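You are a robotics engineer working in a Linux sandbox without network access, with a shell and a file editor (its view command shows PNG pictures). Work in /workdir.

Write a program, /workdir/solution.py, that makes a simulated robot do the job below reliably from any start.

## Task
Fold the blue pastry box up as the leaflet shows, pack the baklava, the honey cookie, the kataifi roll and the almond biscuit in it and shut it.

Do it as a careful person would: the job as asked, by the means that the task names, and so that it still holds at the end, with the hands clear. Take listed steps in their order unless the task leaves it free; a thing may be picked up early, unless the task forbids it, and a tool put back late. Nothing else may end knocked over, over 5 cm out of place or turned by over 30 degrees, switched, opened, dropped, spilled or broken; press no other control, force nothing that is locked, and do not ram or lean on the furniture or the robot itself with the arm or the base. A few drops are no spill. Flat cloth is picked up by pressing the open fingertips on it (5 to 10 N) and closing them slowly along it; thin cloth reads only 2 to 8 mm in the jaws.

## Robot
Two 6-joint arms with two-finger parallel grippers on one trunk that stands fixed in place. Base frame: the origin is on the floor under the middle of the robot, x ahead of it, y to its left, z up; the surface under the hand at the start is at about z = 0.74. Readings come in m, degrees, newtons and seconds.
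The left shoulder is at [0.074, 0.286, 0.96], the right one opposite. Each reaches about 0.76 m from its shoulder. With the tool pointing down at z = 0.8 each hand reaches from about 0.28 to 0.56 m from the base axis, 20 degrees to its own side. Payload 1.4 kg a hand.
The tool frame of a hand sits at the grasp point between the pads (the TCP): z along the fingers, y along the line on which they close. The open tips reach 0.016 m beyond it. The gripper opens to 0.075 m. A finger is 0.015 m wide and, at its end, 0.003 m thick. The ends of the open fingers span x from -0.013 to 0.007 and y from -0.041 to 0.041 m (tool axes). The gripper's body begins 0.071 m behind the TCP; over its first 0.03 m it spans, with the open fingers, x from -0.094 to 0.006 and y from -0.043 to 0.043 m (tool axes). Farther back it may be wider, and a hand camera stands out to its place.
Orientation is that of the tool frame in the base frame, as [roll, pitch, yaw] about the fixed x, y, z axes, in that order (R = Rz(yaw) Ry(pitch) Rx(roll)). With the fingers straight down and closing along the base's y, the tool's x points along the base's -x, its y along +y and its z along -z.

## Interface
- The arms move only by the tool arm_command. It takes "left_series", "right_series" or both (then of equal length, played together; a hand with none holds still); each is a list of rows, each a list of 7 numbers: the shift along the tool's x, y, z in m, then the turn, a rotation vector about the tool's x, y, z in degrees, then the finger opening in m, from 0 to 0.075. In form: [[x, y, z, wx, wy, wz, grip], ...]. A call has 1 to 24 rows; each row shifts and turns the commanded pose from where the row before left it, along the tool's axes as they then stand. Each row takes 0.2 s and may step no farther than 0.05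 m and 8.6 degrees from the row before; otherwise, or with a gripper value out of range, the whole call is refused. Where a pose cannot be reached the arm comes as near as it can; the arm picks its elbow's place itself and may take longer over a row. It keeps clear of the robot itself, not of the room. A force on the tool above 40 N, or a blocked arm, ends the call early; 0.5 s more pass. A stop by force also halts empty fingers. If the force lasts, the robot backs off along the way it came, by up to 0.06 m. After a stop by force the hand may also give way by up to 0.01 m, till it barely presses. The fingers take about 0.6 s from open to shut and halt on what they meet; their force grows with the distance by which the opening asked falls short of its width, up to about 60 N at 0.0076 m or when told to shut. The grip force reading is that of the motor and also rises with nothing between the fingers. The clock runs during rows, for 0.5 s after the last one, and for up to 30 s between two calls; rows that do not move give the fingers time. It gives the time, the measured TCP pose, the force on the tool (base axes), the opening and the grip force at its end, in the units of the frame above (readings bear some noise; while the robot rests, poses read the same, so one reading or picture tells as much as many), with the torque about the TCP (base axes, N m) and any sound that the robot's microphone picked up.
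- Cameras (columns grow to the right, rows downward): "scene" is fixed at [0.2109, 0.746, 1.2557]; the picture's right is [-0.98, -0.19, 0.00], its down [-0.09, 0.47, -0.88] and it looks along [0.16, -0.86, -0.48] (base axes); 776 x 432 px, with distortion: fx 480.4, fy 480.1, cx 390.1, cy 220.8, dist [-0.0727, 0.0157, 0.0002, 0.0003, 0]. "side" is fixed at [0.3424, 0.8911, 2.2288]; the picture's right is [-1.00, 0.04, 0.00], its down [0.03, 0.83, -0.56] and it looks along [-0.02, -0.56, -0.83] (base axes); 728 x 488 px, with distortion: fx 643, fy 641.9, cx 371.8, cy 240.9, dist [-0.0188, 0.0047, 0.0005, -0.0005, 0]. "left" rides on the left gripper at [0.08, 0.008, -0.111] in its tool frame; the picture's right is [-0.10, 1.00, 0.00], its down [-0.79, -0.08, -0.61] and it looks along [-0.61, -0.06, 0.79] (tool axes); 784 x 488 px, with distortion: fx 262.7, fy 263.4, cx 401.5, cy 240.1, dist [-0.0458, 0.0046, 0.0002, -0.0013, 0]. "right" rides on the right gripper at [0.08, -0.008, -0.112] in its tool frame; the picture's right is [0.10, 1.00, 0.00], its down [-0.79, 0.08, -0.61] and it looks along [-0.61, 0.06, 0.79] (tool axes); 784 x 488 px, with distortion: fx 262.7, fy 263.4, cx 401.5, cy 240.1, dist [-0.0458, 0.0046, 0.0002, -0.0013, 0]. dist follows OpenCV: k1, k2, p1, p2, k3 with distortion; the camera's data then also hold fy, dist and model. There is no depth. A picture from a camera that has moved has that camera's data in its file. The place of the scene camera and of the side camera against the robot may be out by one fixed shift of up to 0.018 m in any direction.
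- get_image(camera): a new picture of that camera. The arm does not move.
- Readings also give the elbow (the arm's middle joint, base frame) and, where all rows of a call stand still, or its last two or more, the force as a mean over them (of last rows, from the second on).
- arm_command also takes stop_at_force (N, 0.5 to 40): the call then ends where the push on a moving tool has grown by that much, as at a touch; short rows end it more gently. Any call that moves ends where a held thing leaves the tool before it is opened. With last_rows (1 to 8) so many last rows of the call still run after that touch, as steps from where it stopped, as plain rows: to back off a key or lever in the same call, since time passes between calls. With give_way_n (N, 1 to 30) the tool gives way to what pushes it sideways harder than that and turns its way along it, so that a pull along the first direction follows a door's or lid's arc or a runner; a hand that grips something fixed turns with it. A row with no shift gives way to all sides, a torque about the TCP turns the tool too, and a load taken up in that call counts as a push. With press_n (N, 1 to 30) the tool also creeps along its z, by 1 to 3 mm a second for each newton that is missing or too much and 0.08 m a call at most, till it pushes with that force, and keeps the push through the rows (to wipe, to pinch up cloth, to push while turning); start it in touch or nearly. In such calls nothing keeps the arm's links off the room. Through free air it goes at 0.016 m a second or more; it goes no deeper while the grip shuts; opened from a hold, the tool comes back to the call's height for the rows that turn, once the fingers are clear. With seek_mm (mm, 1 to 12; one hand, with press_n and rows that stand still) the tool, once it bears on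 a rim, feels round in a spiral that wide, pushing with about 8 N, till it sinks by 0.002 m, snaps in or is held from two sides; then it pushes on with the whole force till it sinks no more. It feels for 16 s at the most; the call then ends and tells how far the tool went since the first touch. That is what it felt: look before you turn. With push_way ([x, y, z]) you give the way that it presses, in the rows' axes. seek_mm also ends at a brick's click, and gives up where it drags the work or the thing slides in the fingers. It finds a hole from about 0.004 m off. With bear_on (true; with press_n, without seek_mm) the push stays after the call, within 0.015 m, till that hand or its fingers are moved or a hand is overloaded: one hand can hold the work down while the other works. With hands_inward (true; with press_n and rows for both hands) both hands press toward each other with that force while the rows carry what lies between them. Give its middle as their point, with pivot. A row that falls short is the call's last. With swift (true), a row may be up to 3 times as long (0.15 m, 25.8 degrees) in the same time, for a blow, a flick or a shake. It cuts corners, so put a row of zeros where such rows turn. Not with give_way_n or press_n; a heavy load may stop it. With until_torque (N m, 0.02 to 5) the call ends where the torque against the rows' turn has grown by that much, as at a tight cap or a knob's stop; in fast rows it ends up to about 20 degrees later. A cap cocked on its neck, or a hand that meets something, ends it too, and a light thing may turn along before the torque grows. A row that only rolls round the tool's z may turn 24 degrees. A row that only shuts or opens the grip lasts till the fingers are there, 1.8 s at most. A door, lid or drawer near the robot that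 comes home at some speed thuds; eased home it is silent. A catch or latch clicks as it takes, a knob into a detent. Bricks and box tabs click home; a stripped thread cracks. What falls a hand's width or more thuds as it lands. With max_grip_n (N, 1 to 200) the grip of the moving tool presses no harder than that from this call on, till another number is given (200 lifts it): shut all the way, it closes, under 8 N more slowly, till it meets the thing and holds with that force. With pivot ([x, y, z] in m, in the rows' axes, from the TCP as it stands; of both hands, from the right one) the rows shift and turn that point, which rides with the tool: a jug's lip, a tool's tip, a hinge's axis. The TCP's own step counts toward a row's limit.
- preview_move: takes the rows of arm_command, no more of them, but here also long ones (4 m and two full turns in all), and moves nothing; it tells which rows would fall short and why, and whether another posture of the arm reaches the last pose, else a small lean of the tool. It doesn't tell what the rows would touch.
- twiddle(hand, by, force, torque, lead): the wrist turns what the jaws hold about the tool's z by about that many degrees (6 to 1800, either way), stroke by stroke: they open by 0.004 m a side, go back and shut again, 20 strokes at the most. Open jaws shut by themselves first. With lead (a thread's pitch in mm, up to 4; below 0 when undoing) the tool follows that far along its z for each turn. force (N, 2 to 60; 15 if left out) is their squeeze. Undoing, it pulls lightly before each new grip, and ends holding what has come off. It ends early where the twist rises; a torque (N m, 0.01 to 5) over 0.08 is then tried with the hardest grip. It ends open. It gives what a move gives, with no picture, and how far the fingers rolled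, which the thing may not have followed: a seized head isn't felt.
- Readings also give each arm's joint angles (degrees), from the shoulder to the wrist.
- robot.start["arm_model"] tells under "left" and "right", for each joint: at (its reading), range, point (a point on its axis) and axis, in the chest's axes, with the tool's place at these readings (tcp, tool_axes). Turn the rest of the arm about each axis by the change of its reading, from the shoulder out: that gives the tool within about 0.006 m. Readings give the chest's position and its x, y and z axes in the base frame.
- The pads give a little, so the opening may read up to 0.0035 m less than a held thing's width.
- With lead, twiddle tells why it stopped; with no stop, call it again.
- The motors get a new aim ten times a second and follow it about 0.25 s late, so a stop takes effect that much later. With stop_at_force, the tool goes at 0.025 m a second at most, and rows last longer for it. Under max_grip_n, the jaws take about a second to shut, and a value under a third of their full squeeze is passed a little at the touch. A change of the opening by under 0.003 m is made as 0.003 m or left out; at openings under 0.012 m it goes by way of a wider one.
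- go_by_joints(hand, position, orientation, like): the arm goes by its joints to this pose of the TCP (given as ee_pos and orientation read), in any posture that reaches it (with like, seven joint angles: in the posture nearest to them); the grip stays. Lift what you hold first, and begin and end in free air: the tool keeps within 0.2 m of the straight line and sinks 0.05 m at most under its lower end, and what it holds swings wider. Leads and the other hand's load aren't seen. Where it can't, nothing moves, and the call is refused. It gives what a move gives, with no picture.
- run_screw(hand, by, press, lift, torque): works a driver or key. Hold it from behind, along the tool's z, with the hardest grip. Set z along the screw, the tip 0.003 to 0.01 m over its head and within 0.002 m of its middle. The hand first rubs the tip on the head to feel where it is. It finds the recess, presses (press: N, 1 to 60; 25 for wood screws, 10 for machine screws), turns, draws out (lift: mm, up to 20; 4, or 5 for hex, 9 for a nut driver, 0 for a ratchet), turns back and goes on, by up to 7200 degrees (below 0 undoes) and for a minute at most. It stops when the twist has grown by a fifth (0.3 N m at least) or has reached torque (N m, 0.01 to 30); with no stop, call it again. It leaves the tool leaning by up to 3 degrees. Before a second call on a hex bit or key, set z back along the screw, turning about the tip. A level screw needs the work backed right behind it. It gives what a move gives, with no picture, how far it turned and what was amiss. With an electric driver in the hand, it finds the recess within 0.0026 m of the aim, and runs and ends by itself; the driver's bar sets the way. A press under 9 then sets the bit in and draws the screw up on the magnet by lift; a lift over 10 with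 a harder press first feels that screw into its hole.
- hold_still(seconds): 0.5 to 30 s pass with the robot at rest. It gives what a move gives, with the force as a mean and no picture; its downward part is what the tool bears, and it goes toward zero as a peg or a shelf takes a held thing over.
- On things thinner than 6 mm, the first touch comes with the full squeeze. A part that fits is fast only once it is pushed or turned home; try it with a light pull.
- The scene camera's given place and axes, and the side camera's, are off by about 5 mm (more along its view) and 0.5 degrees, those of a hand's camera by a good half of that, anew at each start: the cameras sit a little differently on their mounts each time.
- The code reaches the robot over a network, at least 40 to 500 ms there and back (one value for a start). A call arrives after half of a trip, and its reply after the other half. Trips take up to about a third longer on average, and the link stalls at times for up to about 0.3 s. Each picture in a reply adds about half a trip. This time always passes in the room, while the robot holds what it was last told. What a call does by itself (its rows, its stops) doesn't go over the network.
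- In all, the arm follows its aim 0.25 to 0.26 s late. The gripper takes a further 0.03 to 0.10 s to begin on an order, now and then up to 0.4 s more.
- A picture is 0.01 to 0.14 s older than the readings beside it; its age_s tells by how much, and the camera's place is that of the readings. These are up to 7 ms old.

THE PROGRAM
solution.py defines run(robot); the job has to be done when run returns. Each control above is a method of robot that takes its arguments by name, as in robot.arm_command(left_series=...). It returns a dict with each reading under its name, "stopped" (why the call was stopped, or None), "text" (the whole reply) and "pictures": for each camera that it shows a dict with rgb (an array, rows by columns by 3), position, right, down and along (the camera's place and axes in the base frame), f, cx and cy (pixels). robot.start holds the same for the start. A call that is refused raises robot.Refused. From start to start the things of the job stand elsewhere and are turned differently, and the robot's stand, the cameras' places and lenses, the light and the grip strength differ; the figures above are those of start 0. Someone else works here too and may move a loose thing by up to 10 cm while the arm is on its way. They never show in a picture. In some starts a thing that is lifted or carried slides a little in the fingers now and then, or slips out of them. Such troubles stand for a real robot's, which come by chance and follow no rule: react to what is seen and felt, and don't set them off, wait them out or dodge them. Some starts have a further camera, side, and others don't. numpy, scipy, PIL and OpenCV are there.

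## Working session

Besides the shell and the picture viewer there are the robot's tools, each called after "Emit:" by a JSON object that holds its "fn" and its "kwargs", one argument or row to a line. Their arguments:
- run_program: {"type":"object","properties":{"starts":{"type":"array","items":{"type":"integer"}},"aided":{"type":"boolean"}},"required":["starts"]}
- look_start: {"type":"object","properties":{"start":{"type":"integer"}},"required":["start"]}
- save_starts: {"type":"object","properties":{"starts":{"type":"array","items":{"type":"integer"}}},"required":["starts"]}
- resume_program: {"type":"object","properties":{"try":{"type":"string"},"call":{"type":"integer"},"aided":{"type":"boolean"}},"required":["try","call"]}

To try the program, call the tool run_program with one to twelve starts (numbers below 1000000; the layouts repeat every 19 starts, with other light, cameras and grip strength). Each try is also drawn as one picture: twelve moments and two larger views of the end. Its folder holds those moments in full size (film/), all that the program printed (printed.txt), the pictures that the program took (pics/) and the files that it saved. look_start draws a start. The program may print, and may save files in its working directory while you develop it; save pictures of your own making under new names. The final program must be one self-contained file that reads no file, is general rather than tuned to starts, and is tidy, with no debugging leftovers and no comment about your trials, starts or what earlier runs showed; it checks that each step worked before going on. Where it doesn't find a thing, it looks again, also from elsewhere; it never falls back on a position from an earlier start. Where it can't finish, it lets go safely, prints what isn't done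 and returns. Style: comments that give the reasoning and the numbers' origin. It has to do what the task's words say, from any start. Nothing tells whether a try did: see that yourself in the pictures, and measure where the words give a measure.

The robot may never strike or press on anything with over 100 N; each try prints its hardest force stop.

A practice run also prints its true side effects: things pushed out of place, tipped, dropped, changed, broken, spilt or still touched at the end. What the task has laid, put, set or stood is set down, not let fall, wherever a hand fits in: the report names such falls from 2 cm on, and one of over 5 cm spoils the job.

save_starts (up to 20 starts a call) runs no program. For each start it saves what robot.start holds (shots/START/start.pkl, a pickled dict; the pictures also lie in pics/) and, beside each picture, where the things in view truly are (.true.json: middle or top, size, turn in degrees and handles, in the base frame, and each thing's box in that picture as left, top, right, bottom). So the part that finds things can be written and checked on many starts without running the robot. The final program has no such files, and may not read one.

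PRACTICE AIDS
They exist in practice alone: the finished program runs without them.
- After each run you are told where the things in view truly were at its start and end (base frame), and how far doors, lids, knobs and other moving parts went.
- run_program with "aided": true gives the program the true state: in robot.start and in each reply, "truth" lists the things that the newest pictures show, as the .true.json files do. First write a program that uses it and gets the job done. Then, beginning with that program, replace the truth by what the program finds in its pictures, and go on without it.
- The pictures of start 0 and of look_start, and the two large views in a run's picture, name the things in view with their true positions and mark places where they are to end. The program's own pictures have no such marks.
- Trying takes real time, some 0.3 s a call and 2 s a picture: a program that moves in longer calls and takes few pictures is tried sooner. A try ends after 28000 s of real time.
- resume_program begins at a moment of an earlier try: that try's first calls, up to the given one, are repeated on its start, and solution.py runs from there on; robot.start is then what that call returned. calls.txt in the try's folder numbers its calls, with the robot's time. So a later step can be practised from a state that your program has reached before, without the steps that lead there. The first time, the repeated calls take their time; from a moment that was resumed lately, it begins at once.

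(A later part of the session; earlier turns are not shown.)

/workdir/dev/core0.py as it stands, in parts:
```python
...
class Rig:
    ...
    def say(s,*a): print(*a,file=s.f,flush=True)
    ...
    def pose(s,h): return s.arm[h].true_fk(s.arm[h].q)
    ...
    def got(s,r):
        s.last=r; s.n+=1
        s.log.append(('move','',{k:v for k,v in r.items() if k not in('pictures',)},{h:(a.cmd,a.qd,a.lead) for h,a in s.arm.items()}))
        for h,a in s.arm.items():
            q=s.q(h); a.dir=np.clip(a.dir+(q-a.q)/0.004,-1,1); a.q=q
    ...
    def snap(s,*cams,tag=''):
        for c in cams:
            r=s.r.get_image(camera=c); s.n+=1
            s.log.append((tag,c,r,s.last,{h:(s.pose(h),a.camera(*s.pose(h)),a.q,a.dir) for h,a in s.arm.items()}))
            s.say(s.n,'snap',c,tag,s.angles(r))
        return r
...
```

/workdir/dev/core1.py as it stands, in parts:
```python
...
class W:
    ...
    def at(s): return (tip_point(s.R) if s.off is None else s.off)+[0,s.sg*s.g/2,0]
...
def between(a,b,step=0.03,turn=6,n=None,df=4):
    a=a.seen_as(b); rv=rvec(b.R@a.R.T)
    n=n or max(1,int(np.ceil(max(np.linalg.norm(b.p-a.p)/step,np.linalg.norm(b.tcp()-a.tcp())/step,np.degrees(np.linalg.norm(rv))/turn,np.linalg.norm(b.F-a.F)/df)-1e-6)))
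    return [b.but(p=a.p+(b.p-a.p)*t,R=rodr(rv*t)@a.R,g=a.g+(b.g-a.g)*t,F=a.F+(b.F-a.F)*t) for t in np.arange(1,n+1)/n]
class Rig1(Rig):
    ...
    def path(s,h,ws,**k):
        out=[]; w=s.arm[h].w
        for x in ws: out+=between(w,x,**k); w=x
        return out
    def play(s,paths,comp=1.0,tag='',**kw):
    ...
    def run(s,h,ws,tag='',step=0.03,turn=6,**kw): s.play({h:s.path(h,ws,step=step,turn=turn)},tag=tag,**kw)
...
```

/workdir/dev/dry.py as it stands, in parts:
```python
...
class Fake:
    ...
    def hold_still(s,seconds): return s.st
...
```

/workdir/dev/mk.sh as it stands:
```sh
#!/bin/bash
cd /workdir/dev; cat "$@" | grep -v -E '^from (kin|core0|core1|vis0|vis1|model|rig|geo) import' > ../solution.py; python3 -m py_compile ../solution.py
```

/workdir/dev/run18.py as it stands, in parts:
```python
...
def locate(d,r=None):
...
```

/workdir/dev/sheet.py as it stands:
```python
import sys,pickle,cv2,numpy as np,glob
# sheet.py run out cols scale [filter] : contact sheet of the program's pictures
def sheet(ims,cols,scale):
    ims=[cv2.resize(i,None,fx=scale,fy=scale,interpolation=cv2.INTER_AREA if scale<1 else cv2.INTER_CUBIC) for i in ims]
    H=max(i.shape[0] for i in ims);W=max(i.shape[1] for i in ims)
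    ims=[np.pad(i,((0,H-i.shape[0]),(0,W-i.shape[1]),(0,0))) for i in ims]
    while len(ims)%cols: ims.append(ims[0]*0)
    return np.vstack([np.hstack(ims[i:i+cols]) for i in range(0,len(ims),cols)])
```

View /workdir/start0/pics/000_scene.png

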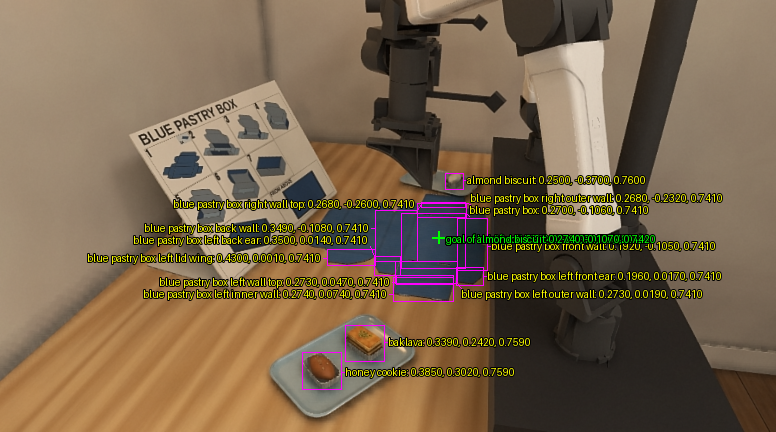

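```bash
cd /workdir/dev; cat e10.py; cat pics.py zoom.py reach.py; python3 - <<'E'
import json
t=json.load(open('/workdir/shots/18/pics/000_side.true.json'))
for x in t['things']: print(x)
print({k:v for k,v in t.items() if k!='things'})
E
```

```text
def body(d):
    B,T,Wp=d.B,d.T,d.W
    h='right'; G=0.075; pitch=35; U=0.03
    locate(d)
    d.go('left',B(-0.06,0.035,0.03),T(-90,40),g=0.07); d.go('left',B(-0.06,0.035,0.005))
    d.go('left',F=(0,0,-14),tag='hold'); locate(d); 
    d.go(h,B(U,-0.108,0.03),T(90,pitch,-4),g=G,sg=1)
    d.go(h,B(U,-0.108,0.003))
    d.go(h,F=(0,0,-6),tag='press')
    d.go(h,B(U,-0.103,0.003),F=(0,3.5,-5),tag='in',n=3)
    d.go(h,F=(0,3.5,-2.5),tag='in',n=3)
    d.go(h,F=(0,3.5,-1),tag='in',n=3); d.snap(h)
    def P(a,r,ro,f=0): 
        c,s=np.cos(np.radians(a)),np.sin(np.radians(a)); return Wp((U,-0.0535-r*c,0.003+r*s),(90,pitch,-ro),G,1,(0,f*c,-f*s))
    def arc(steps,tag=''):
        d.play({h:[P(*x) for x in steps]},tag=tag); d.snap(h,tag=tag)
    arc([(0,0.05,4,4),(5,0.05,8,4),(12,0.05,12,3.5),(22,0.049,16,3),(35,0.048,20,2),(45,0.045,20,1)],'lift')
    a0=45
    for top in (60,90,120,150,175,185):
        ro=lambda a:np.interp(a,[35,90],[20,0])
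        arc([(a,0.037,ro(a)) for a in np.linspace(a0,top,int((top-a0)/10)+2)[1:]],'to%d'%top)
        a0=max(20,top/2-25)
        arc([(a,0.037,ro(a)) for a in np.linspace(top,a0,int((top-a0)/15)+2)[1:]],'back')
        d.got(d.r.hold_still(seconds=3)); d.snap(h,tag='rest')
    d.snap('scene')
    d.got(d.r.hold_still(seconds=30)); d.snap(h,tag='rest')
    d.got(d.r.hold_still(seconds=30)); d.snap(h,tag='rest')
from sheet import *
a=sys.argv; L=pickle.load(open(sorted(glob.glob('/workdir/runs/%s*'%a[1]))[-1]+'/log.pkl','rb'))
cams=a[4].split(',') if len(a)>4 else ['left','right','scene','side']
ims=[]
for i,x in enumerate(L):
    if x[0]!="move" and x[1] in cams and 'pictures' in x[2] and x[1] in x[2]['pictures']:
        im=x[2]['pictures'][x[1]]['rgb'].copy()
        if x[1] in('left','right'): im=im[:380,100:700].copy()
        im=(255*(im/255.)**0.7).astype(np.uint8)
        cv2.putText(im,'%d %s %s'%(i,x[1],x[0]),(5,22),0,0.7,(255,255,0),2); ims.append(im)
if len(a)>5: ims=eval('ims[%s]'%a[5])
cv2.imwrite('/workdir/v/a.png',sheet(ims,int(a[2]),float(a[3]))[...,::-1])
from sheet import *
a=sys.argv; L=pickle.load(open(sorted(glob.glob('/workdir/runs/%s*'%a[1]))[-1]+'/log.pkl','rb'))
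x0,y0,x1,y1=map(int,a[4].split(',')); cams=a[5].split(',')
ims=[]
for i,x in enumerate(L):
    if x[0]!='move' and x[1] in cams:
        im=x[2]['pictures'][x[1]]['rgb'][y0:y1,x0:x1]; im=cv2.resize((255*(im/255.)**0.7).astype(np.uint8),None,fx=float(a[3]),fy=float(a[3]),interpolation=cv2.INTER_CUBIC)
        cv2.putText(im,'%d %s'%(i,x[0]),(5,18),0,0.55,(255,255,0),2); ims.append(im)
if len(a)>6: ims=eval('ims[%s]'%a[6])
cv2.imwrite('/workdir/v/a.png',sheet(ims,int(a[2]),1)[...,::-1])
from geo import *
st=pickle.load(open('../shots/18/start.pkl','rb')); k=Kin(st,'right')
print('chest',st['chest position'],np.degrees(k.lim).round())
def ok(p,R):
    az=np.arctan2(p[1]+0.3,p[0]-0.06); best=-99
    for q4 in (60,0):
        yaw=np.arctan2(-R[1,0],-R[0,0]); q,e=k.ik(p,R,np.radians([np.degrees(az),50,90,q4,90,np.clip(np.degrees(az-yaw),-110,110)]))
        if e<1e-3: best=max(best,k.margin(q).min())
    return best
ys=np.arange(0.25,-0.46,-0.05); xs=np.arange(0.65,0.19,-0.05); blocks=[]
for ypr in eval(sys.argv[1]) if (sys:=__import__('sys')) else 0:
    R=tool(*ypr); L=[('%s'%(ypr,)).ljust(20)]
    for x in xs: L.append('%.2f '%x+''.join('#' if m>8 else '+' if m>1.5 else '.' for m in [ok(np.array([x,y,0.74])-R@TIP,R) for y in ys]))
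    blocks.append(L)
for i in range(0,len(blocks),6):
    for rows in zip(*blocks[i:i+6]): print('  '.join(rows))
    print(*['y:   .25  0    -.25 ']*6,sep='  ')
{'name': 'blue pastry box', 'centre': [0.408, -0.043, 0.741], 'size': [0.201, 0.107, 0.002], 'yaw': -97.0, 'tilt': 0, 'foot_top_z': [0.74, 0.742], 'box': [316, 213, 399, 300]}
{'name': 'baklava', 'centre': [0.404, 0.317, 0.759], 'size': [0.054, 0.032, 0.028], 'yaw': -5.0, 'tilt': 0, 'foot_top_z': [0.745, 0.773], 'box': [446, 375, 481, 405]}
{'name': 'blue pastry box inside', 'top': [0.412, -0.043, 0.742], 'size': [0.162, 0.081], 'yaw': -97.0}
{'name': 'honey cookie', 'centre': [0.416, 0.392, 0.759], 'size': [0.054, 0.032, 0.028], 'yaw': -12.0, 'tilt': 0, 'foot_top_z': [0.745, 0.773], 'box': [468, 416, 504, 444]}
{'name': 'kataifi roll', 'centre': [0.54, -0.393, 0.759], 'size': [0.054, 0.032, 0.028], 'yaw': -2.0, 'tilt': 0, 'foot_top_z': [0.745, 0.773], 'box': [221, 164, 246, 182]}
{'name': 'almond biscuit', 'centre': [0.536, -0.318, 0.759], 'size': [0.054, 0.032, 0.028], 'yaw': 5.0, 'tilt': 0, 'foot_top_z': [0.745, 0.773], 'box': [235, 183, 260, 202]}
{'name': 'blue pastry box right front ear', 'centre': [0.316, -0.153, 0.741], 'handles': [[0.318, -0.172, 0.741]], 'moves': 'turns', 'axis': [-0.99, 0.13, 0.0], 'pivot': [0.317, -0.13, 0.741], 'now': -0.0, 'shut_open': [90.0, 0.0], 'box': [353, 194, 379, 213]}
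{'name': 'blue pastry box right outer wall', 'centre': [0.392, -0.168, 0.741], 'moves': 'turns', 'axis': [-0.99, 0.13, 0.0], 'pivot': [0.395, -0.143, 0.741], 'now': 0.0, 'shut_open': [90.0, 0.0], 'box': [308, 198, 359, 228]}
{'name': 'blue pastry box front wall', 'centre': [0.331, -0.033, 0.741], 'moves': 'turns', 'axis': [0.13, 0.99, 0.0], 'pivot': [0.355, -0.036, 0.741], 'now': 0.0, 'shut_open': [90.0, 0.0], 'box': [360, 207, 420, 280]}
{'name': 'blue pastry box right wall top', 'centre': [0.388, -0.195, 0.741], 'moves': 'turns', 'axis': [-0.99, 0.13, 0.0], 'pivot': [0.389, -0.192, 0.741], 'now': 0.0, 'shut_open': [90.0, 0.0], 'box': [309, 197, 350, 212]}
{'name': 'blue pastry box left front ear', 'centre': [0.348, 0.088, 0.741], 'handles': [[0.354, 0.105, 0.741]], 'moves': 'turns', 'axis': [0.99, -0.13, 0.0], 'pivot': [0.343, 0.065, 0.741], 'now': -0.0, 'shut_open': [90.0, 0.0], 'box': [400, 272, 424, 298]}
{'name': 'blue pastry box right inner wall', 'centre': [0.385, -0.221, 0.741], 'handles': [[0.383, -0.238, 0.741]], 'moves': 'turns', 'axis': [-0.99, 0.13, 0.0], 'pivot': [0.388, -0.197, 0.741], 'now': 0.0, 'shut_open': [90.0, 0.0], 'box': [303, 184, 349, 211]}
{'name': 'blue pastry box right back ear', 'centre': [0.469, -0.173, 0.741], 'handles': [[0.463, -0.191, 0.741]], 'moves': 'turns', 'axis': [-0.99, 0.13, 0.0], 'pivot': [0.474, -0.151, 0.741], 'now': 0.0, 'shut_open': [90.0, 0.0], 'box': [293, 214, 315, 236]}
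{'name': 'blue pastry box left outer wall', 'centre': [0.424, 0.082, 0.741], 'moves': 'turns', 'axis': [0.99, -0.13, 0.0], 'pivot': [0.421, 0.057, 0.741], 'now': 0.0, 'shut_open': [90.0, 0.0], 'box': [352, 281, 411, 321]}
{'name': 'blue pastry box left wall top', 'centre': [0.428, 0.109, 0.741], 'moves': 'turns', 'axis': [0.99, -0.13, 0.0], 'pivot': [0.428, 0.107, 0.741], 'now': 0.0, 'shut_open': [90.0, 0.0], 'box': [363, 301, 410, 321]}
{'name': 'blue pastry box back wall', 'centre': [0.486, -0.053, 0.741], 'moves': 'turns', 'axis': [-0.13, -0.99, 0.0], 'pivot': [0.461, -0.05, 0.741], 'now': -0.0, 'shut_open': [90.0, 0.0], 'box': [294, 228, 351, 308]}
{'time_s': 0.0}
```

```bash
cd /workdir; ls runs/025_start18; cat runs/025_start18/printed.txt | head -40; ls v
```

```text
calls.txt
film
film.png
log.pkl
log.txt
pics
printed.txt
solution.py
a.png
all_scene.png
all_side.png
b.png
```

```bash
cd /workdir/dev; cat > e16.py <<'E'
def body(d):
    B,T,Wp=d.B,d.T,d.W
    h='right'; G=0.075; pitch=25; U=0.02
    locate(d)
    H=lambda z,F=(0,0,0): Wp((-0.0,0.044,z),(-90,40),0,0,F)
    S=lambda x,z,r,fi=0,fn=0: Wp((U,-0.103-x,z),(90,pitch,-r),G,1,(0,fi,-fn))
    d.run(h,[S(0.004,0.06,10)]); d.run('left',[H(0.03)])
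    d.play({'left':d.path('left',[H(0.02),H(0.002),H(0.002,(0,0,-15))]),h:d.path(h,[S(0.004,0.02,10),S(0.004,0,10),S(0.004,0,10,0,4)])},tag='press')
    d.play({h:between(d.arm[h].w,S(0,0,10,7,3),n=4)},tag='push'); d.snap(h,tag='bite')
    d.play({h:[S(0,0,10,5,1.5),S(0,0,10,5,0),S(0,0.004,10,5),S(0,0.009,10,5)]},tag='lift'); d.snap(h,tag='lift')
    def P(a,r,ro,f=0,g=G): 
        c,s=np.cos(np.radians(a)),np.sin(np.radians(a)); return Wp((U,-0.0535-r*c,0.002+r*s),(90,pitch,-ro),g,1,(0,f*c,-f*s))
    def arc(steps,tag=''):
        d.play({h:[P(*x) for x in steps]},tag=tag); d.snap(h,tag=tag)
    arc([(15,0.05,13,4),(22,0.049,16,3),(35,0.048,20,2),(45,0.045,20,1)],'lift')
    a0=45
    gg=lambda a:np.interp(a,[45,80],[0.075,0.06])
    for top in (60,90,120,150,170,182):
        arc([(a,0.037,20,0,0.06) for a in np.linspace(a0,top,int((top-a0)/10)+2)[1:]],'to%d'%top)
        a0=max(20,top/2-25)
        arc([(a,0.037,20,0,0.06) for a in np.linspace(top,a0,int((top-a0)/15)+2)[1:]],'back')
        d.got(d.r.hold_still(seconds=3)); d.snap(h,tag='rest')
    d.snap('scene')
    d.got(d.r.hold_still(seconds=30)); d.snap(h,tag='rest')
    d.got(d.r.hold_still(seconds=30)); d.snap(h,tag='rest')
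E
./mk.sh kin.py core0.py core1.py run18.py e16.py; python3 dry.py
```

```text
dry run over
hands -16 motor finger-1_3 34 to170; -15 motor finger-1_3 42 back; -13 body finger-1_2 30 back; -13 body finger-1_3 40 to182;
cmd -2 body finger1_1 34 to170; 1 body finger1_0 28 to150; 1 body finger1_1 40 to182; 4 finger-1_3 finger-1_0 4 push;
low
```

```bash
cd /workdir/dev; sed -i 's/0.037,20,0,0.06)/0.037,20,0,0.03)/g; s/Wp((-0.0,0.044,z)/Wp((-0.025,0.046,z)/' e16.py; ./mk.sh kin.py core0.py core1.py run18.py e16.py; python3 dry.py
```

```text
dry run over
hands -11 body body 40 to182; -11 body body 34 to170; -10 body body 42 back; -8 body body 36 back;
cmd 5 finger-1_3 finger-1_1 40 to182; 6 finger-1_3 finger-1_1 34 to170; 7 finger-1_3 finger-1_0 28 to150; 7 finger-1_3 finger-1_0 22 to120;
low
```

```bash
cd /workdir/dev; sed -i 's/Wp((-0.025,0.046,z)/Wp((-0.01,0.08,z)/' e16.py; ./mk.sh kin.py core0.py core1.py run18.py e16.py; python3 dry.py
```

```text
dry run over
hands -6 finger-1_3 finger-1_4 2 ; 16 body body 40 to182; 16 body body 34 to170; 16 body body 42 back;
cmd 9 finger-1_3 finger-1_0 4 push; 13 body finger-1_1 40 to182; 13 body finger-1_0 34 to170; 14 finger-1_3 finger-1_0 6 lift;
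low
```

Emit:
{"fn": "run_program", "kwargs": {
  "starts": [18],
  "aided": true
}}

```text
start 18: the program ran to its end; ended at 5 s after 2 calls; force stops 0; side effects: none; picture: runs/026_start18/film.png
truly, at the start (base frame, m): blue pastry box middle [0.408, -0.043, 0.741], turned -97.0 degrees; baklava middle [0.404, 0.317, 0.759], turned -5.0 degrees; blue pastry box inside top [0.412, -0.043, 0.742], turned -97.0 degrees; honey cookie middle [0.416, 0.392, 0.759], turned -12.0 degrees; kataifi roll middle [0.54, -0.393, 0.759], turned -2.0 degrees; almond biscuit middle [0.536, -0.318, 0.759], turned 5.0 degrees; blue pastry box right front ear middle [0.316, -0.153, 0.741], turned to -0.0 degrees (shut 90.0, open 0.0); blue pastry box right outer wall middle [0.392, -0.168, 0.741], turned to 0.0 degrees (shut 90.0, open 0.0); blue pastry box front wall middle [0.331, -0.033, 0.741], turned to 0.0 degrees (shut 90.0, open 0.0); blue pastry box right wall top middle [0.388, -0.195, 0.741], turned to 0.0 degrees (shut 90.0, open 0.0); blue pastry box left front ear middle [0.348, 0.088, 0.741], turned to -0.0 degrees (shut 90.0, open 0.0); blue pastry box right inner wall middle [0.385, -0.221, 0.741], turned to 0.0 degrees (shut 90.0, open 0.0); blue pastry box right back ear middle [0.469, -0.173, 0.741], turned to 0.0 degrees (shut 90.0, open 0.0); blue pastry box left outer wall middle [0.424, 0.082, 0.741], turned to 0.0 degrees (shut 90.0, open 0.0); blue pastry box left wall top middle [0.428, 0.109, 0.741], turned to 0.0 degrees (shut 90.0, open 0.0); blue pastry box back wall middle [0.486, -0.053, 0.741], turned to -0.0 degrees (shut 90.0, open 0.0)
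truly, at the end (base frame, m): blue pastry box middle [0.408, -0.043, 0.741], turned -97.0 degrees; baklava middle [0.404, 0.317, 0.759], turned -5.0 degrees; blue pastry box inside top [0.412, -0.043, 0.742], turned -97.0 degrees; honey cookie middle [0.416, 0.392, 0.759], turned -12.0 degrees; kataifi roll middle [0.54, -0.393, 0.759], turned -2.0 degrees; almond biscuit middle [0.536, -0.318, 0.759], turned 5.0 degrees; blue pastry box front wall middle [0.331, -0.033, 0.741], turned to 0.0 degrees (shut 90.0, open 0.0); blue pastry box right front ear middle [0.316, -0.153, 0.741], turned to -0.0 degrees (shut 90.0, open 0.0); blue pastry box right outer wall middle [0.392, -0.168, 0.741], turned to 0.0 degrees (shut 90.0, open 0.0); blue pastry box right wall top middle [0.388, -0.195, 0.741], turned to 0.0 degrees (shut 90.0, open 0.0); blue pastry box left front ear middle [0.348, 0.088, 0.741], turned to -0.0 degrees (shut 90.0, open 0.0); blue pastry box back wall middle [0.486, -0.053, 0.741], turned to -0.0 degrees (shut 90.0, open 0.0); blue pastry box right inner wall middle [0.385, -0.221, 0.741], turned to 0.0 degrees (shut 90.0, open 0.0); blue pastry box left outer wall middle [0.424, 0.082, 0.741], turned to 0.0 degrees (shut 90.0, open 0.0); blue pastry box right back ear middle [0.469, -0.173, 0.741], turned to 0.0 degrees (shut 90.0, open 0.0); blue pastry box left wall top middle [0.428, 0.109, 0.741], turned to 0.0 degrees (shut 90.0, open 0.0)
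truly, parts that move: blue pastry box right front ear turns from 90 (shut) to 0 (open) degrees: -0 at the start, -0 to -0 on the way, -0 at the end; blue pastry box right outer wall turns from 90 (shut) to 0 (open) degrees: 0 at the start, 0 to 0 on the way, 0 at the end; blue pastry box front wall turns from 90 (shut) to 0 (open) degrees: 0 at the start, 0 to 0 on the way, 0 at the end; blue pastry box right wall top turns from 90 (shut) to 0 (open) degrees: 0 at the start, 0 to 0 on the way, 0 at the end; blue pastry box left front ear turns from 90 (shut) to 0 (open) degrees: -0 at the start, -0 to -0 on the way, -0 at the end; blue pastry box right inner wall turns from 90 (shut) to 0 (open) degrees: 0 at the start, 0 to 0 on the way, 0 at the end; blue pastry box right back ear turns from 90 (shut) to 0 (open) degrees: 0 at the start, 0 to 0 on the way, 0 at the end; blue pastry box left outer wall turns from 90 (shut) to 0 (open) degrees: 0 at the start, 0 to 0 on the way, 0 at the end
stopped
```

```bash
cd /workdir; cat runs/026*/log.txt
```

```text
1  r [  21 -106   61] e [1 1 1] F [0 0 2] w75  box(0.408 -0.043 0.741 y-97 t0)
STOP None ['left hand out of reach, approached as far as the arm can: row 5 (row 5: the arm would meet the other arm; short by 0.013 m and 4.0 degrees)']
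```

```bash
cd /workdir/dev; python3 - <<'E'
s=open('e16.py').read()
s=s.replace("d.run(h,[S(0.004,0.06,10)]); d.run('left',[H(0.03)])","d.run('left',[Wp((-0.1,0.08,0.1),(-90,40),0),H(0.03)]); d.run(h,[S(0.004,0.06,10)])")
open('e16.py','w').write(s)
E
./mk.sh kin.py core0.py core1.py run18.py e16.py; python3 dry.py
```

```text
dry run over
hands 16 body body 40 to182; 16 body body 34 to170; 16 body body 42 back; 18 body body 36 back;
cmd 9 finger-1_3 finger-1_0 4 push; 14 finger-1_3 finger-1_1 34 to170; 14 body finger-1_1 40 to182; 15 finger-1_3 finger-1_0 6 lift;
low
```

Emit:
{"fn": "run_program", "kwargs": {
  "starts": [18],
  "aided": true
}}

```text
start 18: the program ran to its end; ended at 128 s after 50 calls; force stops 0; side effects: sweet box back is still touched; picture: runs/027_start18/film.png
truly, at the start (base frame, m): blue pastry box middle [0.408, -0.043, 0.741], turned -97.0 degrees; baklava middle [0.404, 0.317, 0.759], turned -5.0 degrees; blue pastry box inside top [0.412, -0.043, 0.742], turned -97.0 degrees; honey cookie middle [0.416, 0.392, 0.759], turned -12.0 degrees; kataifi roll middle [0.54, -0.393, 0.759], turned -2.0 degrees; almond biscuit middle [0.536, -0.318, 0.759], turned 5.0 degrees; blue pastry box right front ear middle [0.316, -0.153, 0.741], turned to -0.0 degrees (shut 90.0, open 0.0); blue pastry box right outer wall middle [0.392, -0.168, 0.741], turned to 0.0 degrees (shut 90.0, open 0.0); blue pastry box front wall middle [0.331, -0.033, 0.741], turned to 0.0 degrees (shut 90.0, open 0.0); blue pastry box right wall top middle [0.388, -0.195, 0.741], turned to 0.0 degrees (shut 90.0, open 0.0); blue pastry box left front ear middle [0.348, 0.088, 0.741], turned to -0.0 degrees (shut 90.0, open 0.0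); blue pastry box right inner wall middle [0.385, -0.221, 0.741], turned to 0.0 degrees (shut 90.0, open 0.0); blue pastry box right back ear middle [0.469, -0.173, 0.741], turned to 0.0 degrees (shut 90.0, open 0.0); blue pastry box left outer wall middle [0.424, 0.082, 0.741], turned to 0.0 degrees (shut 90.0, open 0.0); blue pastry box left wall top middle [0.428, 0.109, 0.741], turned to 0.0 degrees (shut 90.0, open 0.0); blue pastry box back wall middle [0.486, -0.053, 0.741], turned to -0.0 degrees (shut 90.0, open 0.0)
truly, at the end (base frame, m): blue pastry box middle [0.411, -0.045, 0.741], turned -96.0 degrees; baklava middle [0.404, 0.317, 0.759], turned -5.0 degrees; blue pastry box inside top [0.415, -0.046, 0.742], turned -96.0 degrees; honey cookie middle [0.416, 0.392, 0.759], turned -12.0 degrees; kataifi roll middle [0.54, -0.393, 0.759], turned -2.0 degrees; almond biscuit middle [0.536, -0.318, 0.759], turned 5.0 degrees; blue pastry box back wall middle [0.489, -0.054, 0.741], turned to 0.0 degrees (shut 90.0, open 0.0); blue pastry box front wall middle [0.334, -0.037, 0.741], turned to 0.0 degrees (shut 90.0, open 0.0); blue pastry box lid middle [0.566, -0.062, 0.741], turned to 0.0 degrees (shut 90.0, open 0.0); blue pastry box left back ear middle [0.501, 0.067, 0.741], turned to 0.2 degrees (shut 90.0, open 0.0); blue pastry box right front ear middle [0.322, -0.158, 0.741], turned to -0.0 degrees (shut 90.0, open 0.0); blue pastry box left lid wing middle [0.58, 0.048, 0.741], turned to 0.2 degrees (shut 90.0, open 0.0); blue pastry box left outer wall middle [0.425, 0.08, 0.741], turned to 0.0 degrees (shut 90.0, open 0.0); blue pastry box right outer wall middle [0.398, -0.17, 0.741], turned to 0.0 degrees (shut 90.0, open 0.0); blue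 pastry box right back ear middle [0.475, -0.174, 0.741], turned to 0.2 degrees (shut 90.0, open 0.0); blue pastry box right lid wing middle [0.556, -0.173, 0.741], turned to 0.2 degrees (shut 90.0, open 0.0)
truly, parts that move: blue pastry box right front ear turns from 90 (shut) to 0 (open) degrees: -0 at the start, -0 to -0 on the way, -0 at the end; blue pastry box right outer wall turns from 90 (shut) to 0 (open) degrees: 0 at the start, 0 to 0 on the way, 0 at the end; blue pastry box front wall turns from 90 (shut) to 0 (open) degrees: 0 at the start, 0 to 0 on the way, 0 at the end; blue pastry box right wall top turns from 90 (shut) to 0 (open) degrees: 0 at the start, 0 to 0 on the way, -0 at the end; blue pastry box left front ear turns from 90 (shut) to 0 (open) degrees: -0 at the start, -0 to -0 on the way, -0 at the end; blue pastry box right inner wall turns from 90 (shut) to 0 (open) degrees: 0 at the start, 0 to 0 on the way, 0 at the end; blue pastry box right back ear turns from 90 (shut) to 0 (open) degrees: 0 at the start, 0 to 0.2 on the way, 0.2 at the end; blue pastry box left outer wall turns from 90 (shut) to 0 (open) degrees: 0 at the start, 0 to 0 on the way, 0 at the end
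```

```bash
cd /workdir; cat runs/027*/log.txt
```

```text
1  l [-10  77  29] e [ 0 -3 -1] F [-3 -6  0] w0  box(0.408 -0.043 0.741 y-97 t0)
2  r [  21 -107   59] e [ 1  0 -1] F [-1  2  0] w75 
3 press l [-13  77  -2] e [-3 -3 -4] F [-2 -1 19] w0 
3 press r [  24 -111   -1] e [ 4 -4 -1] F [1 0 6] w75 
4 push r [ 25 -97   0] e [5 6 0] F [ 3 -8  2] w75  box(0.410 -0.044 0.741 y-97 t0)
5 snap right bite 
6 lift r [ 11 -68  22] e [-9 35 13] F [ 1 -2 -1] w75  box(0.411 -0.045 0.741 y-96 t0)
7 snap right lift 
8 lift r [ 24 -83  32] e [ 4  3 -2] F [ 0 -1 -2] w75 
9 snap right lift 
10 to60 r [ 20 -70  38] e [0 2 4] F [ 1 -2  0] w30 
11 snap right to60 
12 back r [ 22 -89  14] e [2 0 0] F [0 0 1] w30 
13 snap right back 
15 snap right rest 
16 to90 r [ 20 -55  37] e [ 0 -2 -2] F [ 2 -2  0] w30 
17 snap right to90 
18 back r [ 22 -87  14] e [ 2  2 -1] F [1 0 1] w30 
19 snap right back 
21 snap right rest 
22 to120 r [ 20 -37  33] e [ 0 -2 -1] F [ 2 -3  1] w30 
23 snap right to120 
24 back r [ 22 -81  23] e [2 2 0] F [1 0 2] w30 
25 snap right back 
27 snap right rest 
28 to150 r [ 20 -23  20] e [ 0 -2 -1] F [ 2 -2  1] w30 
29 snap right to150 
30 back r [ 22 -76  28] e [ 2  2 -2] F [ 1 -1  1] w30 
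31 snap right back 
33 snap right rest 
34 to170 r [ 19 -19   9] e [-1 -2  0] F [ 1 -2  1] w30 
35 snap right to170 
36 back r [ 22 -71  34] e [2 1 0] F [-1  1  0] w30 
37 snap right back 
39 snap right rest 
40 to182 r [ 18 -18   2] e [-2 -2  1] F [1 0 1] w30 
41 snap right to182 
42 back r [ 22 -67  35] e [ 2  2 -1] F [-3  3 -1] w30 
43 snap right back 
45 snap right rest 
46 snap scene  
48 snap right rest 
50 snap right rest 
```

```bash
cd /workdir/dev; python3 zoom.py 027 2 2 250,80,600,300 right :4; python3 - <<'E'
import cv2
a=cv2.imread('/workdir/v/a.png'); print(a.shape)
E
```

```text
(880, 1400, 3)
```

View /workdir/v/a.png

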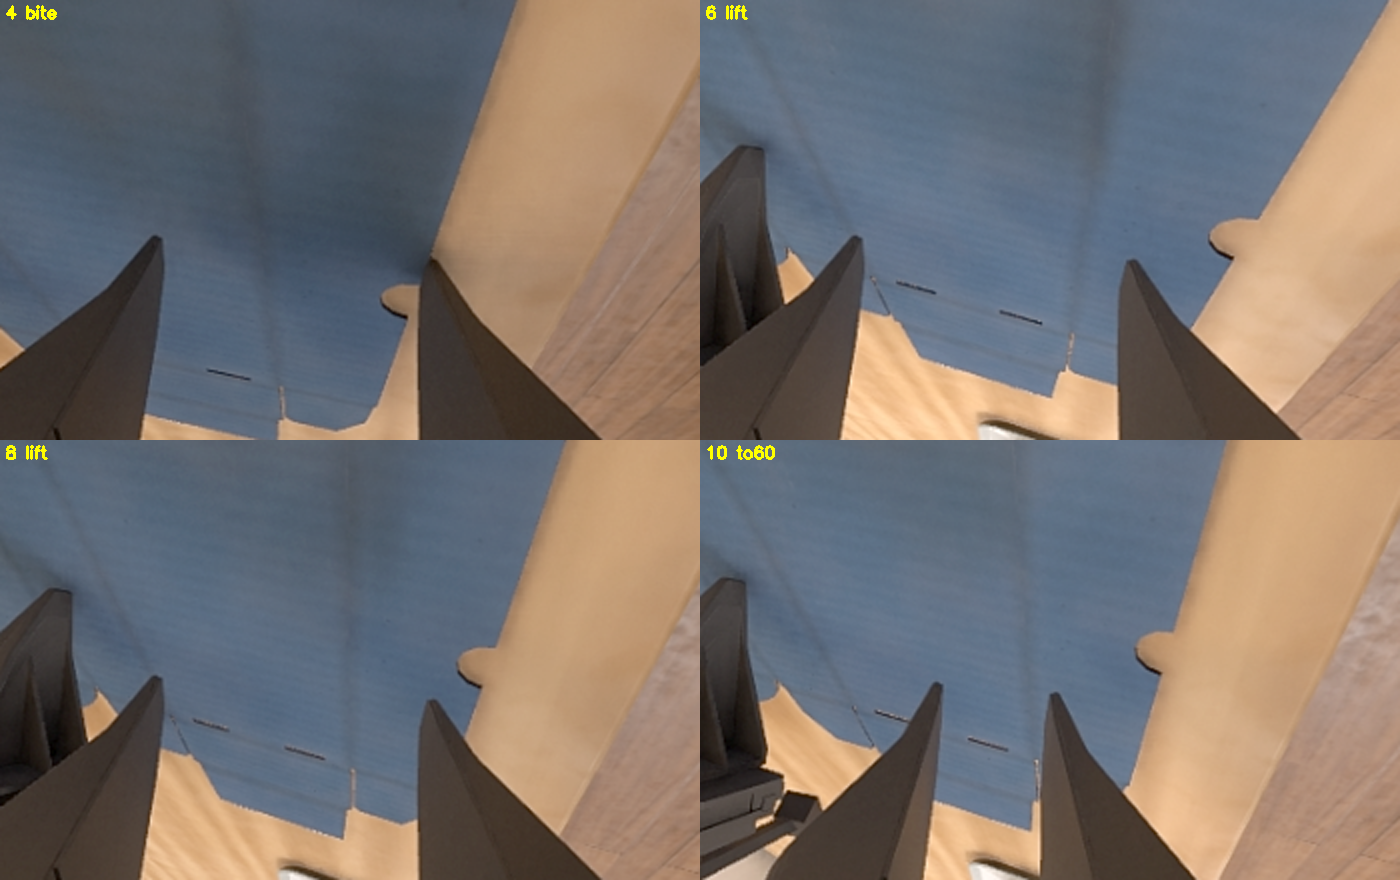

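```bash
cd /workdir; head -42 runs/025*/log.txt | cut -c1-150 | grep -v snap; grep -n -A14 -e '--- front' runs/025*/log.txt | head -40 | cut -c1-150
```

```text
1  r [200   1 100] e [0 1 0] F [0 0 2] w75  box(0.408 -0.043 0.741 y-97 t0)
--- end 10 4 3 7 5
2 press l [-25  -9  -1] e [-5 -9 -3] F [-2 -1 20] w0 
2 press r [209  -2  -1] e [ 1 -2 -1] F [1 2 7] w75 
3 push r [200  -3  -1] e [-4 -3 -1] F [ 9 -3  3] w75 
5 lift r [201  -3   7] e [-3 -3 -2] F [ 5 -1 -2] w75  riw=2 rwt=2 row=2
7  r [222  -1  19] e [-2 -1 -1] F [-1  3 -1] w75 
8  l [-21  -4  15] e [-1 -4 -5] F [ 0 -1 -1] w0 
--- end 10 0 3 7 5
10 press l [-25  -2  -1] e [-5 -2 -3] F [-1 -2 18] w0 
10 press r [210  -5   0] e [ 2 -5  0] F [ 2 -1  5] w75 
11 push r [200  -4  -1] e [-4 -4 -1] F [10 -2  4] w75 
13 lift r [201  -4   8] e [-3 -4 -1] F [ 5 -2 -1] w75  riw=3 rwt=4 row=3
15  r [221   2  20] e [-3  2  0] F [ 0  2 -2] w75 
16  l [-23  -6  12] e [-3 -6 -8] F [ 0 -1 -2] w0 
--- end 10 8 3 7 5
18 press l [-25  -3  -1] e [-5 -3 -3] F [-3 -3 19] w0 
18 press r [208   0  -1] e [ 0  0 -1] F [1 1 8] w75 
19 push r [201  -1  -1] e [-3 -1 -1] F [ 8 -1  4] w75 
21 lift r [201  -2   7] e [-3 -2 -2] F [ 5 -1 -1] w75  riw=3 rwt=3 row=3
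23  r [222   0  21] e [-2  0  1] F [0 1 0] w75 
24  l [-24  -5  15] e [-4 -5 -5] F [ 0 -1 -3] w0 
--- end 10 14 3 7 5
26 press l [-26  -3  -1] e [-6 -3 -3] F [-1 -1 19] w0 
26 press r [210  -2  -1] e [ 2 -2 -1] F [0 0 6] w75 
27 push r [201  -2  -1] e [-3 -2 -1] F [ 8 -3  5] w75 
29 lift r [201  -3   9] e [-3 -3  0] F [ 4  0 -2] w75  riw=4 rwt=4 row=3
31  r [221   0  21] e [-3  0  1] F [-2  3 -2] w75 
32  l [-24  -4  11] e [-4 -4 -9] F [-1  0 -1] w0  box(0.409 -0.043 0.741 y-97 t0)
--- end 10 25 3 7 5
73:--- front 20 4 3 7 5
74-59 press l [-91  -4  -1] e [-3 -4 -3] F [-2 -3 19] w74 
75-59 press r [  58 -107   -2] e [ 3  0 -2] F [1 0 9] w75 
76-60 push r [ 54 -91  -1] e [-1 12 -1] F [ 2 -7  2] w75  box(0.415 -0.045 0.741 y-95 t0)
77-61 snap right bite  box(0.416 -0.045 0.741 y-95 t0)
78-62 lift r [ 43 -65  19] e [-12  38  10] F [-1  1 -1] w75  box(0.417 -0.045 0.741 y-94 t0)
79-63 snap right 20 4 5 
80-64  r [  57 -120   20] e [2 3 0] F [-2  3 -1] w75 
81-65  l [-89  -4  15] e [-1 -4 -5] F [ 0  0 -1] w75 
82-66 snap right  
83:--- front 20 0 3 7 5
84-67 press l [-94  -4  -1] e [-6 -4 -3] F [-2 -3 20] w74 
85-67 press r [  58 -113    0] e [ 3 -6  0] F [ 1 -2  5] w75 
86-68 push r [ 52 -81  -1] e [-3 22 -1] F [ 1 -7  1] w75  box(0.431 -0.050 0.741 y-88 t0)
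87-69 snap right bite 
88-70 lift r [ 43 -63  17] e [-12  40   8] F [ 0 -1 -2] w75 
89-71 snap right 20 0 5 
90-72  r [  57 -121   18] e [ 2  2 -2] F [-1  3 -2] w75 
91-73  l [-92  -4  13] e [-4 -4 -7] F [ 0  1 -2] w75 
92-74 snap right  
93:--- front 20 8 3 7 5
94-75 press l [-92  -3  -1] e [-4 -3 -3] F [-3 -1 19] w75 
95-75 press r [  55 -110   -1] e [ 0 -3 -1] F [0 0 6] w75 
96-76 push r [ 48 -57   8] e [-7 46  8] F [ 1 -2  1] w75  box(0.438 -0.051 0.741 y-85 t0)
97-77 snap right bite 
98-78 lift r [ 46 -54  23] e [-9 49 14] F [ 0 -1 -2] w75 
99-79 snap right 20 8 5 
100-80  r [  58 -120   19] e [ 3  3 -1] F [ 0  1 -2] w75 
101-81  l [-91  -5  13] e [-3 -5 -7] F [ 0  0 -1] w75  box(0.438 -0.052 0.741 y-86 t0)
102-82 snap right  
103:--- front 20 14 3 7 5
104-83 press l [-94  -4  -1] e [-6 -4 -3] F [-2 -2 21] w75 
105-83 press r [  55 -111   -1] e [ 0 -4 -1] F [-1  0  7] w75 
106-84 push r [ 45 -46  17] e [-10  57  17] F [ 1 -3  1] w75 
107-85 snap right bite 
108-86 lift r [ 46 -52  26] e [-9 51 17] F [-1  0 -1] w75 
109-87 snap right 20 14 5 
110-88  r [  57 -122   18] e [ 2  1 -2] F [ 0  1 -2] w75 
111-89  l [-92  -5  15] e [-4 -5 -5] F [-1  0 -2] w75 
112-90 snap right  
```

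```bash
cd /workdir/dev; cat > e17.py <<'E'
def body(d):
    B,T,Wp=d.B,d.T,d.W
    h='right'; G=0.075; U=0.025
    locate(d)
    H=lambda z,F=(0,0,0): Wp((U-0.003,0.085,z),(-90,40),0,0,F)
    S=lambda x,z,pitch,r,fi=0,fn=0: Wp((U,-0.103-x,z),(90,pitch,-r),G,1,(0,fi,-fn))
    d.run('left',[Wp((-0.1,0.08,0.1),(-90,40),0),H(0.03)]); d.run(h,[S(0.004,0.06,20,10)])
    for pitch,r,N,push,bite in ((10,4,3,7,7),(10,0,3,7,7),(10,10,3,7,7),(25,4,3,7,7),(25,10,3,7,7),(0,4,3,7,7),(10,4,3,7,5),(10,20,3,7,7)):
        locate(d); d.say('---',pitch,r,N,push,bite)
        try:
            d.play({'left':d.path('left',[H(0.02),H(0.002),H(0.002,(0,0,-16))]),h:d.path(h,[S(0.003,0.02,pitch,r),S(0.003,0,pitch,r),S(0.003,0,pitch,r,0,N+1)])},tag='press')
            d.play({h:between(d.arm[h].w,S(-0.003,0,pitch,r,push,N),n=4)},tag='push')
            d.play({h:[S(-0.003,0,pitch,r,bite,N/2),S(-0.003,0,pitch,r,bite,0)]},tag='ease')
            for z in (0.002,0.005,0.009):
                d.play({h:[S(-0.003,z,pitch,r,bite)]},tag='lift')
                if d.box[1][:,1]@(d.pose(h)[0]+d.pose(h)[1]@d.arm[h].w.at()-d.arm[h].w.p)>0.012: break
            d.snap(h,tag='%d %d %d'%(pitch,r,bite))
        except Stop: pass
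        d.play({h:d.path(h,[S(0.02,0.02,pitch,r)])}); d.play({'left':d.path('left',[H(0.002),H(0.02)])})
        d.last=d.last|{'truth':d.snap(h)['truth']}; d.log.pop()
E
./mk.sh kin.py core0.py core1.py run18.py e17.py; python3 dry.py
```

```text
dry run over
hands 9 fore l4 53 press; 11 fore finger1_3 2 ; 12 fore l4 60 ; 13 fore l4 58 lift;
cmd -13 body finger-1_0 14 push; -13 body finger-1_0 15 ease; -13 body finger-1_0 54 push; -11 body finger-1_0 64 push;
low
```

```bash
cd /workdir/dev; sed -i 's/Wp((U-0.003,0.085,z)/Wp((U-0.003,0.115,z)/; s/U=0.025/U=-0.025/' e17.py; ./mk.sh kin.py core0.py core1.py run18.py e17.py; python3 dry.py
```

```text
UNREACHABLE  left [ 0.5256 -0.03    0.77  ] [ 27.8695  92.5186  -3.7062  79.3952  53.6617 -66.3306] 0.00471962093375678
unreachable 
dry run over
hands
cmd
low
```

```bash
cd /workdir/dev; for hp in "-60,40" "-50,35" "-70,42" "-45,30"; do sed -i -E "s/0.115,z\),\([-0-9,]*\)/0.115,z),($hp)/" e17.py; ./mk.sh kin.py core0.py core1.py run18.py e17.py; echo $hp; python3 dry.py; done
```

```text
-60,40
dry run over
hands -0 fore l4 53 press; 1 fore l4 58 lift; 3 fore l4 57 lift; 4 fore l4 56 lift;
cmd -18 motor finger-1_3 15 ease; -17 motor finger-1_3 14 push; -14 motor finger-1_4 56 lift; -14 motor finger-1_3 57 lift;
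low
-50,35
dry run over
hands -8 fore l4 54 press; -7 fore l4 59 lift; -5 fore l4 61 ; -4 fore l4 58 lift;
cmd -18 motor finger-1_3 17 lift; -18 motor finger-1_3 16 ease; -17 motor finger-1_3 18 lift; -17 motor finger-1_3 19 lift;
low
-70,42
dry run over
hands 9 fore l4 53 press; 10 fore l4 58 lift; 11 fore l4 60 ; 13 fore l4 57 lift;
cmd -1 motor finger-1_3 14 push; -1 motor finger-1_3 15 ease; 0 motor finger-1_3 54 push; 1 motor finger-1_3 56 lift;
low 22 cam 3 press; 22 cam 4 push; 22 cam 5 ease; 22 cam 6 lift;
-45,30
dry run over
hands -15 fore l4 54 press; -11 fore l4 59 lift; -11 fore l4 61 ; -8 fore l4 58 lift;
cmd -8 motor finger-1_3 19 lift; -8 motor finger-1_3 17 lift; -8 motor finger-1_3 18 lift; -6 motor finger-1_3 16 ease;
low
```

```bash
cd /workdir/dev; sed -i -E "s/0.115,z\),\([-0-9,]*\)/0.118,z),(-75,40)/; s/U=-0.025/U=0.025/" e17.py; sed -i -E 's/in \(\(10,4,3,7,7\).*/in ((20,4,3,7,7),(20,0,3,7,7),(20,10,3,7,7),(30,4,3,7,7),(30,10,3,7,7),(12,4,3,7,7),(20,4,3,7,5),(20,20,3,7,7)):/' e17.py;  ./mk.sh kin.py core0.py core1.py run18.py e17.py; python3 dry.py
```

```text
dry run over
hands 12 fore finger1_3 2 ; 23 fore finger-1_3 50 ;
cmd 5 body finger-1_0 15 ease; 8 body finger-1_0 14 push; 9 body finger-1_0 55 ease; 9 body finger-1_0 35 ease;
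low
```

Emit:
{"fn": "run_program", "kwargs": {
  "starts": [18],
  "aided": true
}}

```text
start 18: the program ran to its end; ended at 13 s after 5 calls; force stops 0; side effects: sweet box front is still touched; sweet box lid is still touched; picture: runs/028_start18/film.png
truly, at the start (base frame, m): blue pastry box middle [0.408, -0.043, 0.741], turned -97.0 degrees; baklava middle [0.404, 0.317, 0.759], turned -5.0 degrees; blue pastry box inside top [0.412, -0.043, 0.742], turned -97.0 degrees; honey cookie middle [0.416, 0.392, 0.759], turned -12.0 degrees; kataifi roll middle [0.54, -0.393, 0.759], turned -2.0 degrees; almond biscuit middle [0.536, -0.318, 0.759], turned 5.0 degrees; blue pastry box right front ear middle [0.316, -0.153, 0.741], turned to -0.0 degrees (shut 90.0, open 0.0); blue pastry box right outer wall middle [0.392, -0.168, 0.741], turned to 0.0 degrees (shut 90.0, open 0.0); blue pastry box front wall middle [0.331, -0.033, 0.741], turned to 0.0 degrees (shut 90.0, open 0.0); blue pastry box right wall top middle [0.388, -0.195, 0.741], turned to 0.0 degrees (shut 90.0, open 0.0); blue pastry box left front ear middle [0.348, 0.088, 0.741], turned to -0.0 degrees (shut 90.0, open 0.0); blue pastry box right inner wall middle [0.385, -0.221, 0.741], turned to 0.0 degrees (shut 90.0, open 0.0); blue pastry box right back ear middle [0.469, -0.173, 0.741], turned to 0.0 degrees (shut 90.0, open 0.0); blue pastry box left outer wall middle [0.424, 0.082, 0.741], turned to 0.0 degrees (shut 90.0, open 0.0); blue pastry box left wall top middle [0.428, 0.109, 0.741], turned to 0.0 degrees (shut 90.0, open 0.0); blue pastry box back wall middle [0.486, -0.053, 0.741], turned to -0.0 degrees (shut 90.0, open 0.0)
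truly, at the end (base frame, m): blue pastry box middle [0.412, -0.044, 0.741], turned -97.0 degrees; baklava middle [0.404, 0.317, 0.759], turned -5.0 degrees; blue pastry box inside top [0.416, -0.045, 0.742], turned -97.0 degrees; honey cookie middle [0.416, 0.392, 0.759], turned -12.0 degrees; kataifi roll middle [0.54, -0.393, 0.759], turned -2.0 degrees; almond biscuit middle [0.536, -0.318, 0.759], turned 5.0 degrees; blue pastry box front wall middle [0.334, -0.034, 0.741], turned to 0.0 degrees (shut 90.0, open 0.0); blue pastry box back wall middle [0.49, -0.054, 0.741], turned to -0.1 degrees (shut 90.0, open 0.0); blue pastry box lid middle [0.566, -0.064, 0.741], turned to 0.2 degrees (shut 90.0, open 0.0); blue pastry box right front ear middle [0.32, -0.155, 0.741], turned to 0.0 degrees (shut 90.0, open 0.0); blue pastry box right lid wing middle [0.554, -0.174, 0.741], turned to 0.4 degrees (shut 90.0, open 0.0); blue pastry box right back ear middle [0.473, -0.175, 0.741], turned to 0.2 degrees (shut 90.0, open 0.0); blue pastry box right outer wall middle [0.396, -0.169, 0.741], turned to 0.0 degrees (shut 90.0, open 0.0); blue pastry box tuck flap middle [0.64, -0.074, 0.741], turned to 0.0 degrees (shut 90.0, open 0.0); blue pastry box left lid wing middle [0.582, 0.046, 0.741], turned to 0.3 degrees (shut 90.0, open 0.0); blue pastry box left back ear middle [0.503, 0.066, 0.741], turned to 0.2 degrees (shut 90.0, open 0.0)
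truly, parts that move: blue pastry box right front ear turns from 90 (shut) to 0 (open) degrees: -0 at the start, -0 to -0 on the way, 0 at the end; blue pastry box right outer wall turns from 90 (shut) to 0 (open) degrees: 0 at the start, 0 to 0 on the way, 0 at the end; blue pastry box front wall turns from 90 (shut) to 0 (open) degrees: 0 at the start, 0 to 0 on the way, 0 at the end; blue pastry box right wall top turns from 90 (shut) to 0 (open) degrees: 0 at the start, 0 to 0 on the way, 0 at the end; blue pastry box left front ear turns from 90 (shut) to 0 (open) degrees: -0 at the start, -0 to -0 on the way, -0 at the end; blue pastry box right inner wall turns from 90 (shut) to 0 (open) degrees: 0 at the start, 0 to 0 on the way, 0 at the end; blue pastry box right back ear turns from 90 (shut) to 0 (open) degrees: 0 at the start, 0 to 0.2 on the way, 0.2 at the end; blue pastry box left outer wall turns from 90 (shut) to 0 (open) degrees: 0 at the start, 0 to 0 on the way, 0 at the end
stopped ease
```

```bash
cd /workdir; cat runs/028*/log.txt | cut -c1-130 | grep -v -E '^[0-9]+  [lr] '
```

```text
--- 20 4 3 7 7
3 press l [ 17 109  -4] e [-5 -9 -6] F [-4 -7 21] w0 
3 press r [  27 -110   -2] e [ 2 -4 -2] F [-1  1  7] w75 
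4 push r [ 28 -98  -1] e [ 3  2 -1] F [ 2 -9  2] w75  box(0.409 -0.043 0.741 y-97 t0)
STOP None ['right hand out of reach, approached as far as the arm can: row 2 (row 2: the arm would meet the other arm; short by 0.
```

```bash
cd /workdir/dev; sed -i -E "s/0.118,z\),\([-0-9,]*\)/0.112,z),(-78,40)/; s/G=0.075/G=0.035/" e17.py; sed -i -E 's/in \(\(20,4,3,7,7\).*/in ((20,6,3,7,7),(20,10,3,7,7),(30,6,3,7,7),(30,10,3,7,7),(12,6,3,7,7),(20,6,3,7,5),(20,20,3,7,7)):/' e17.py;  ./mk.sh kin.py core0.py core1.py run18.py e17.py; python3 dry.py
```

```text
dry run over
hands 12 fore finger1_3 2 ;
cmd
low
```

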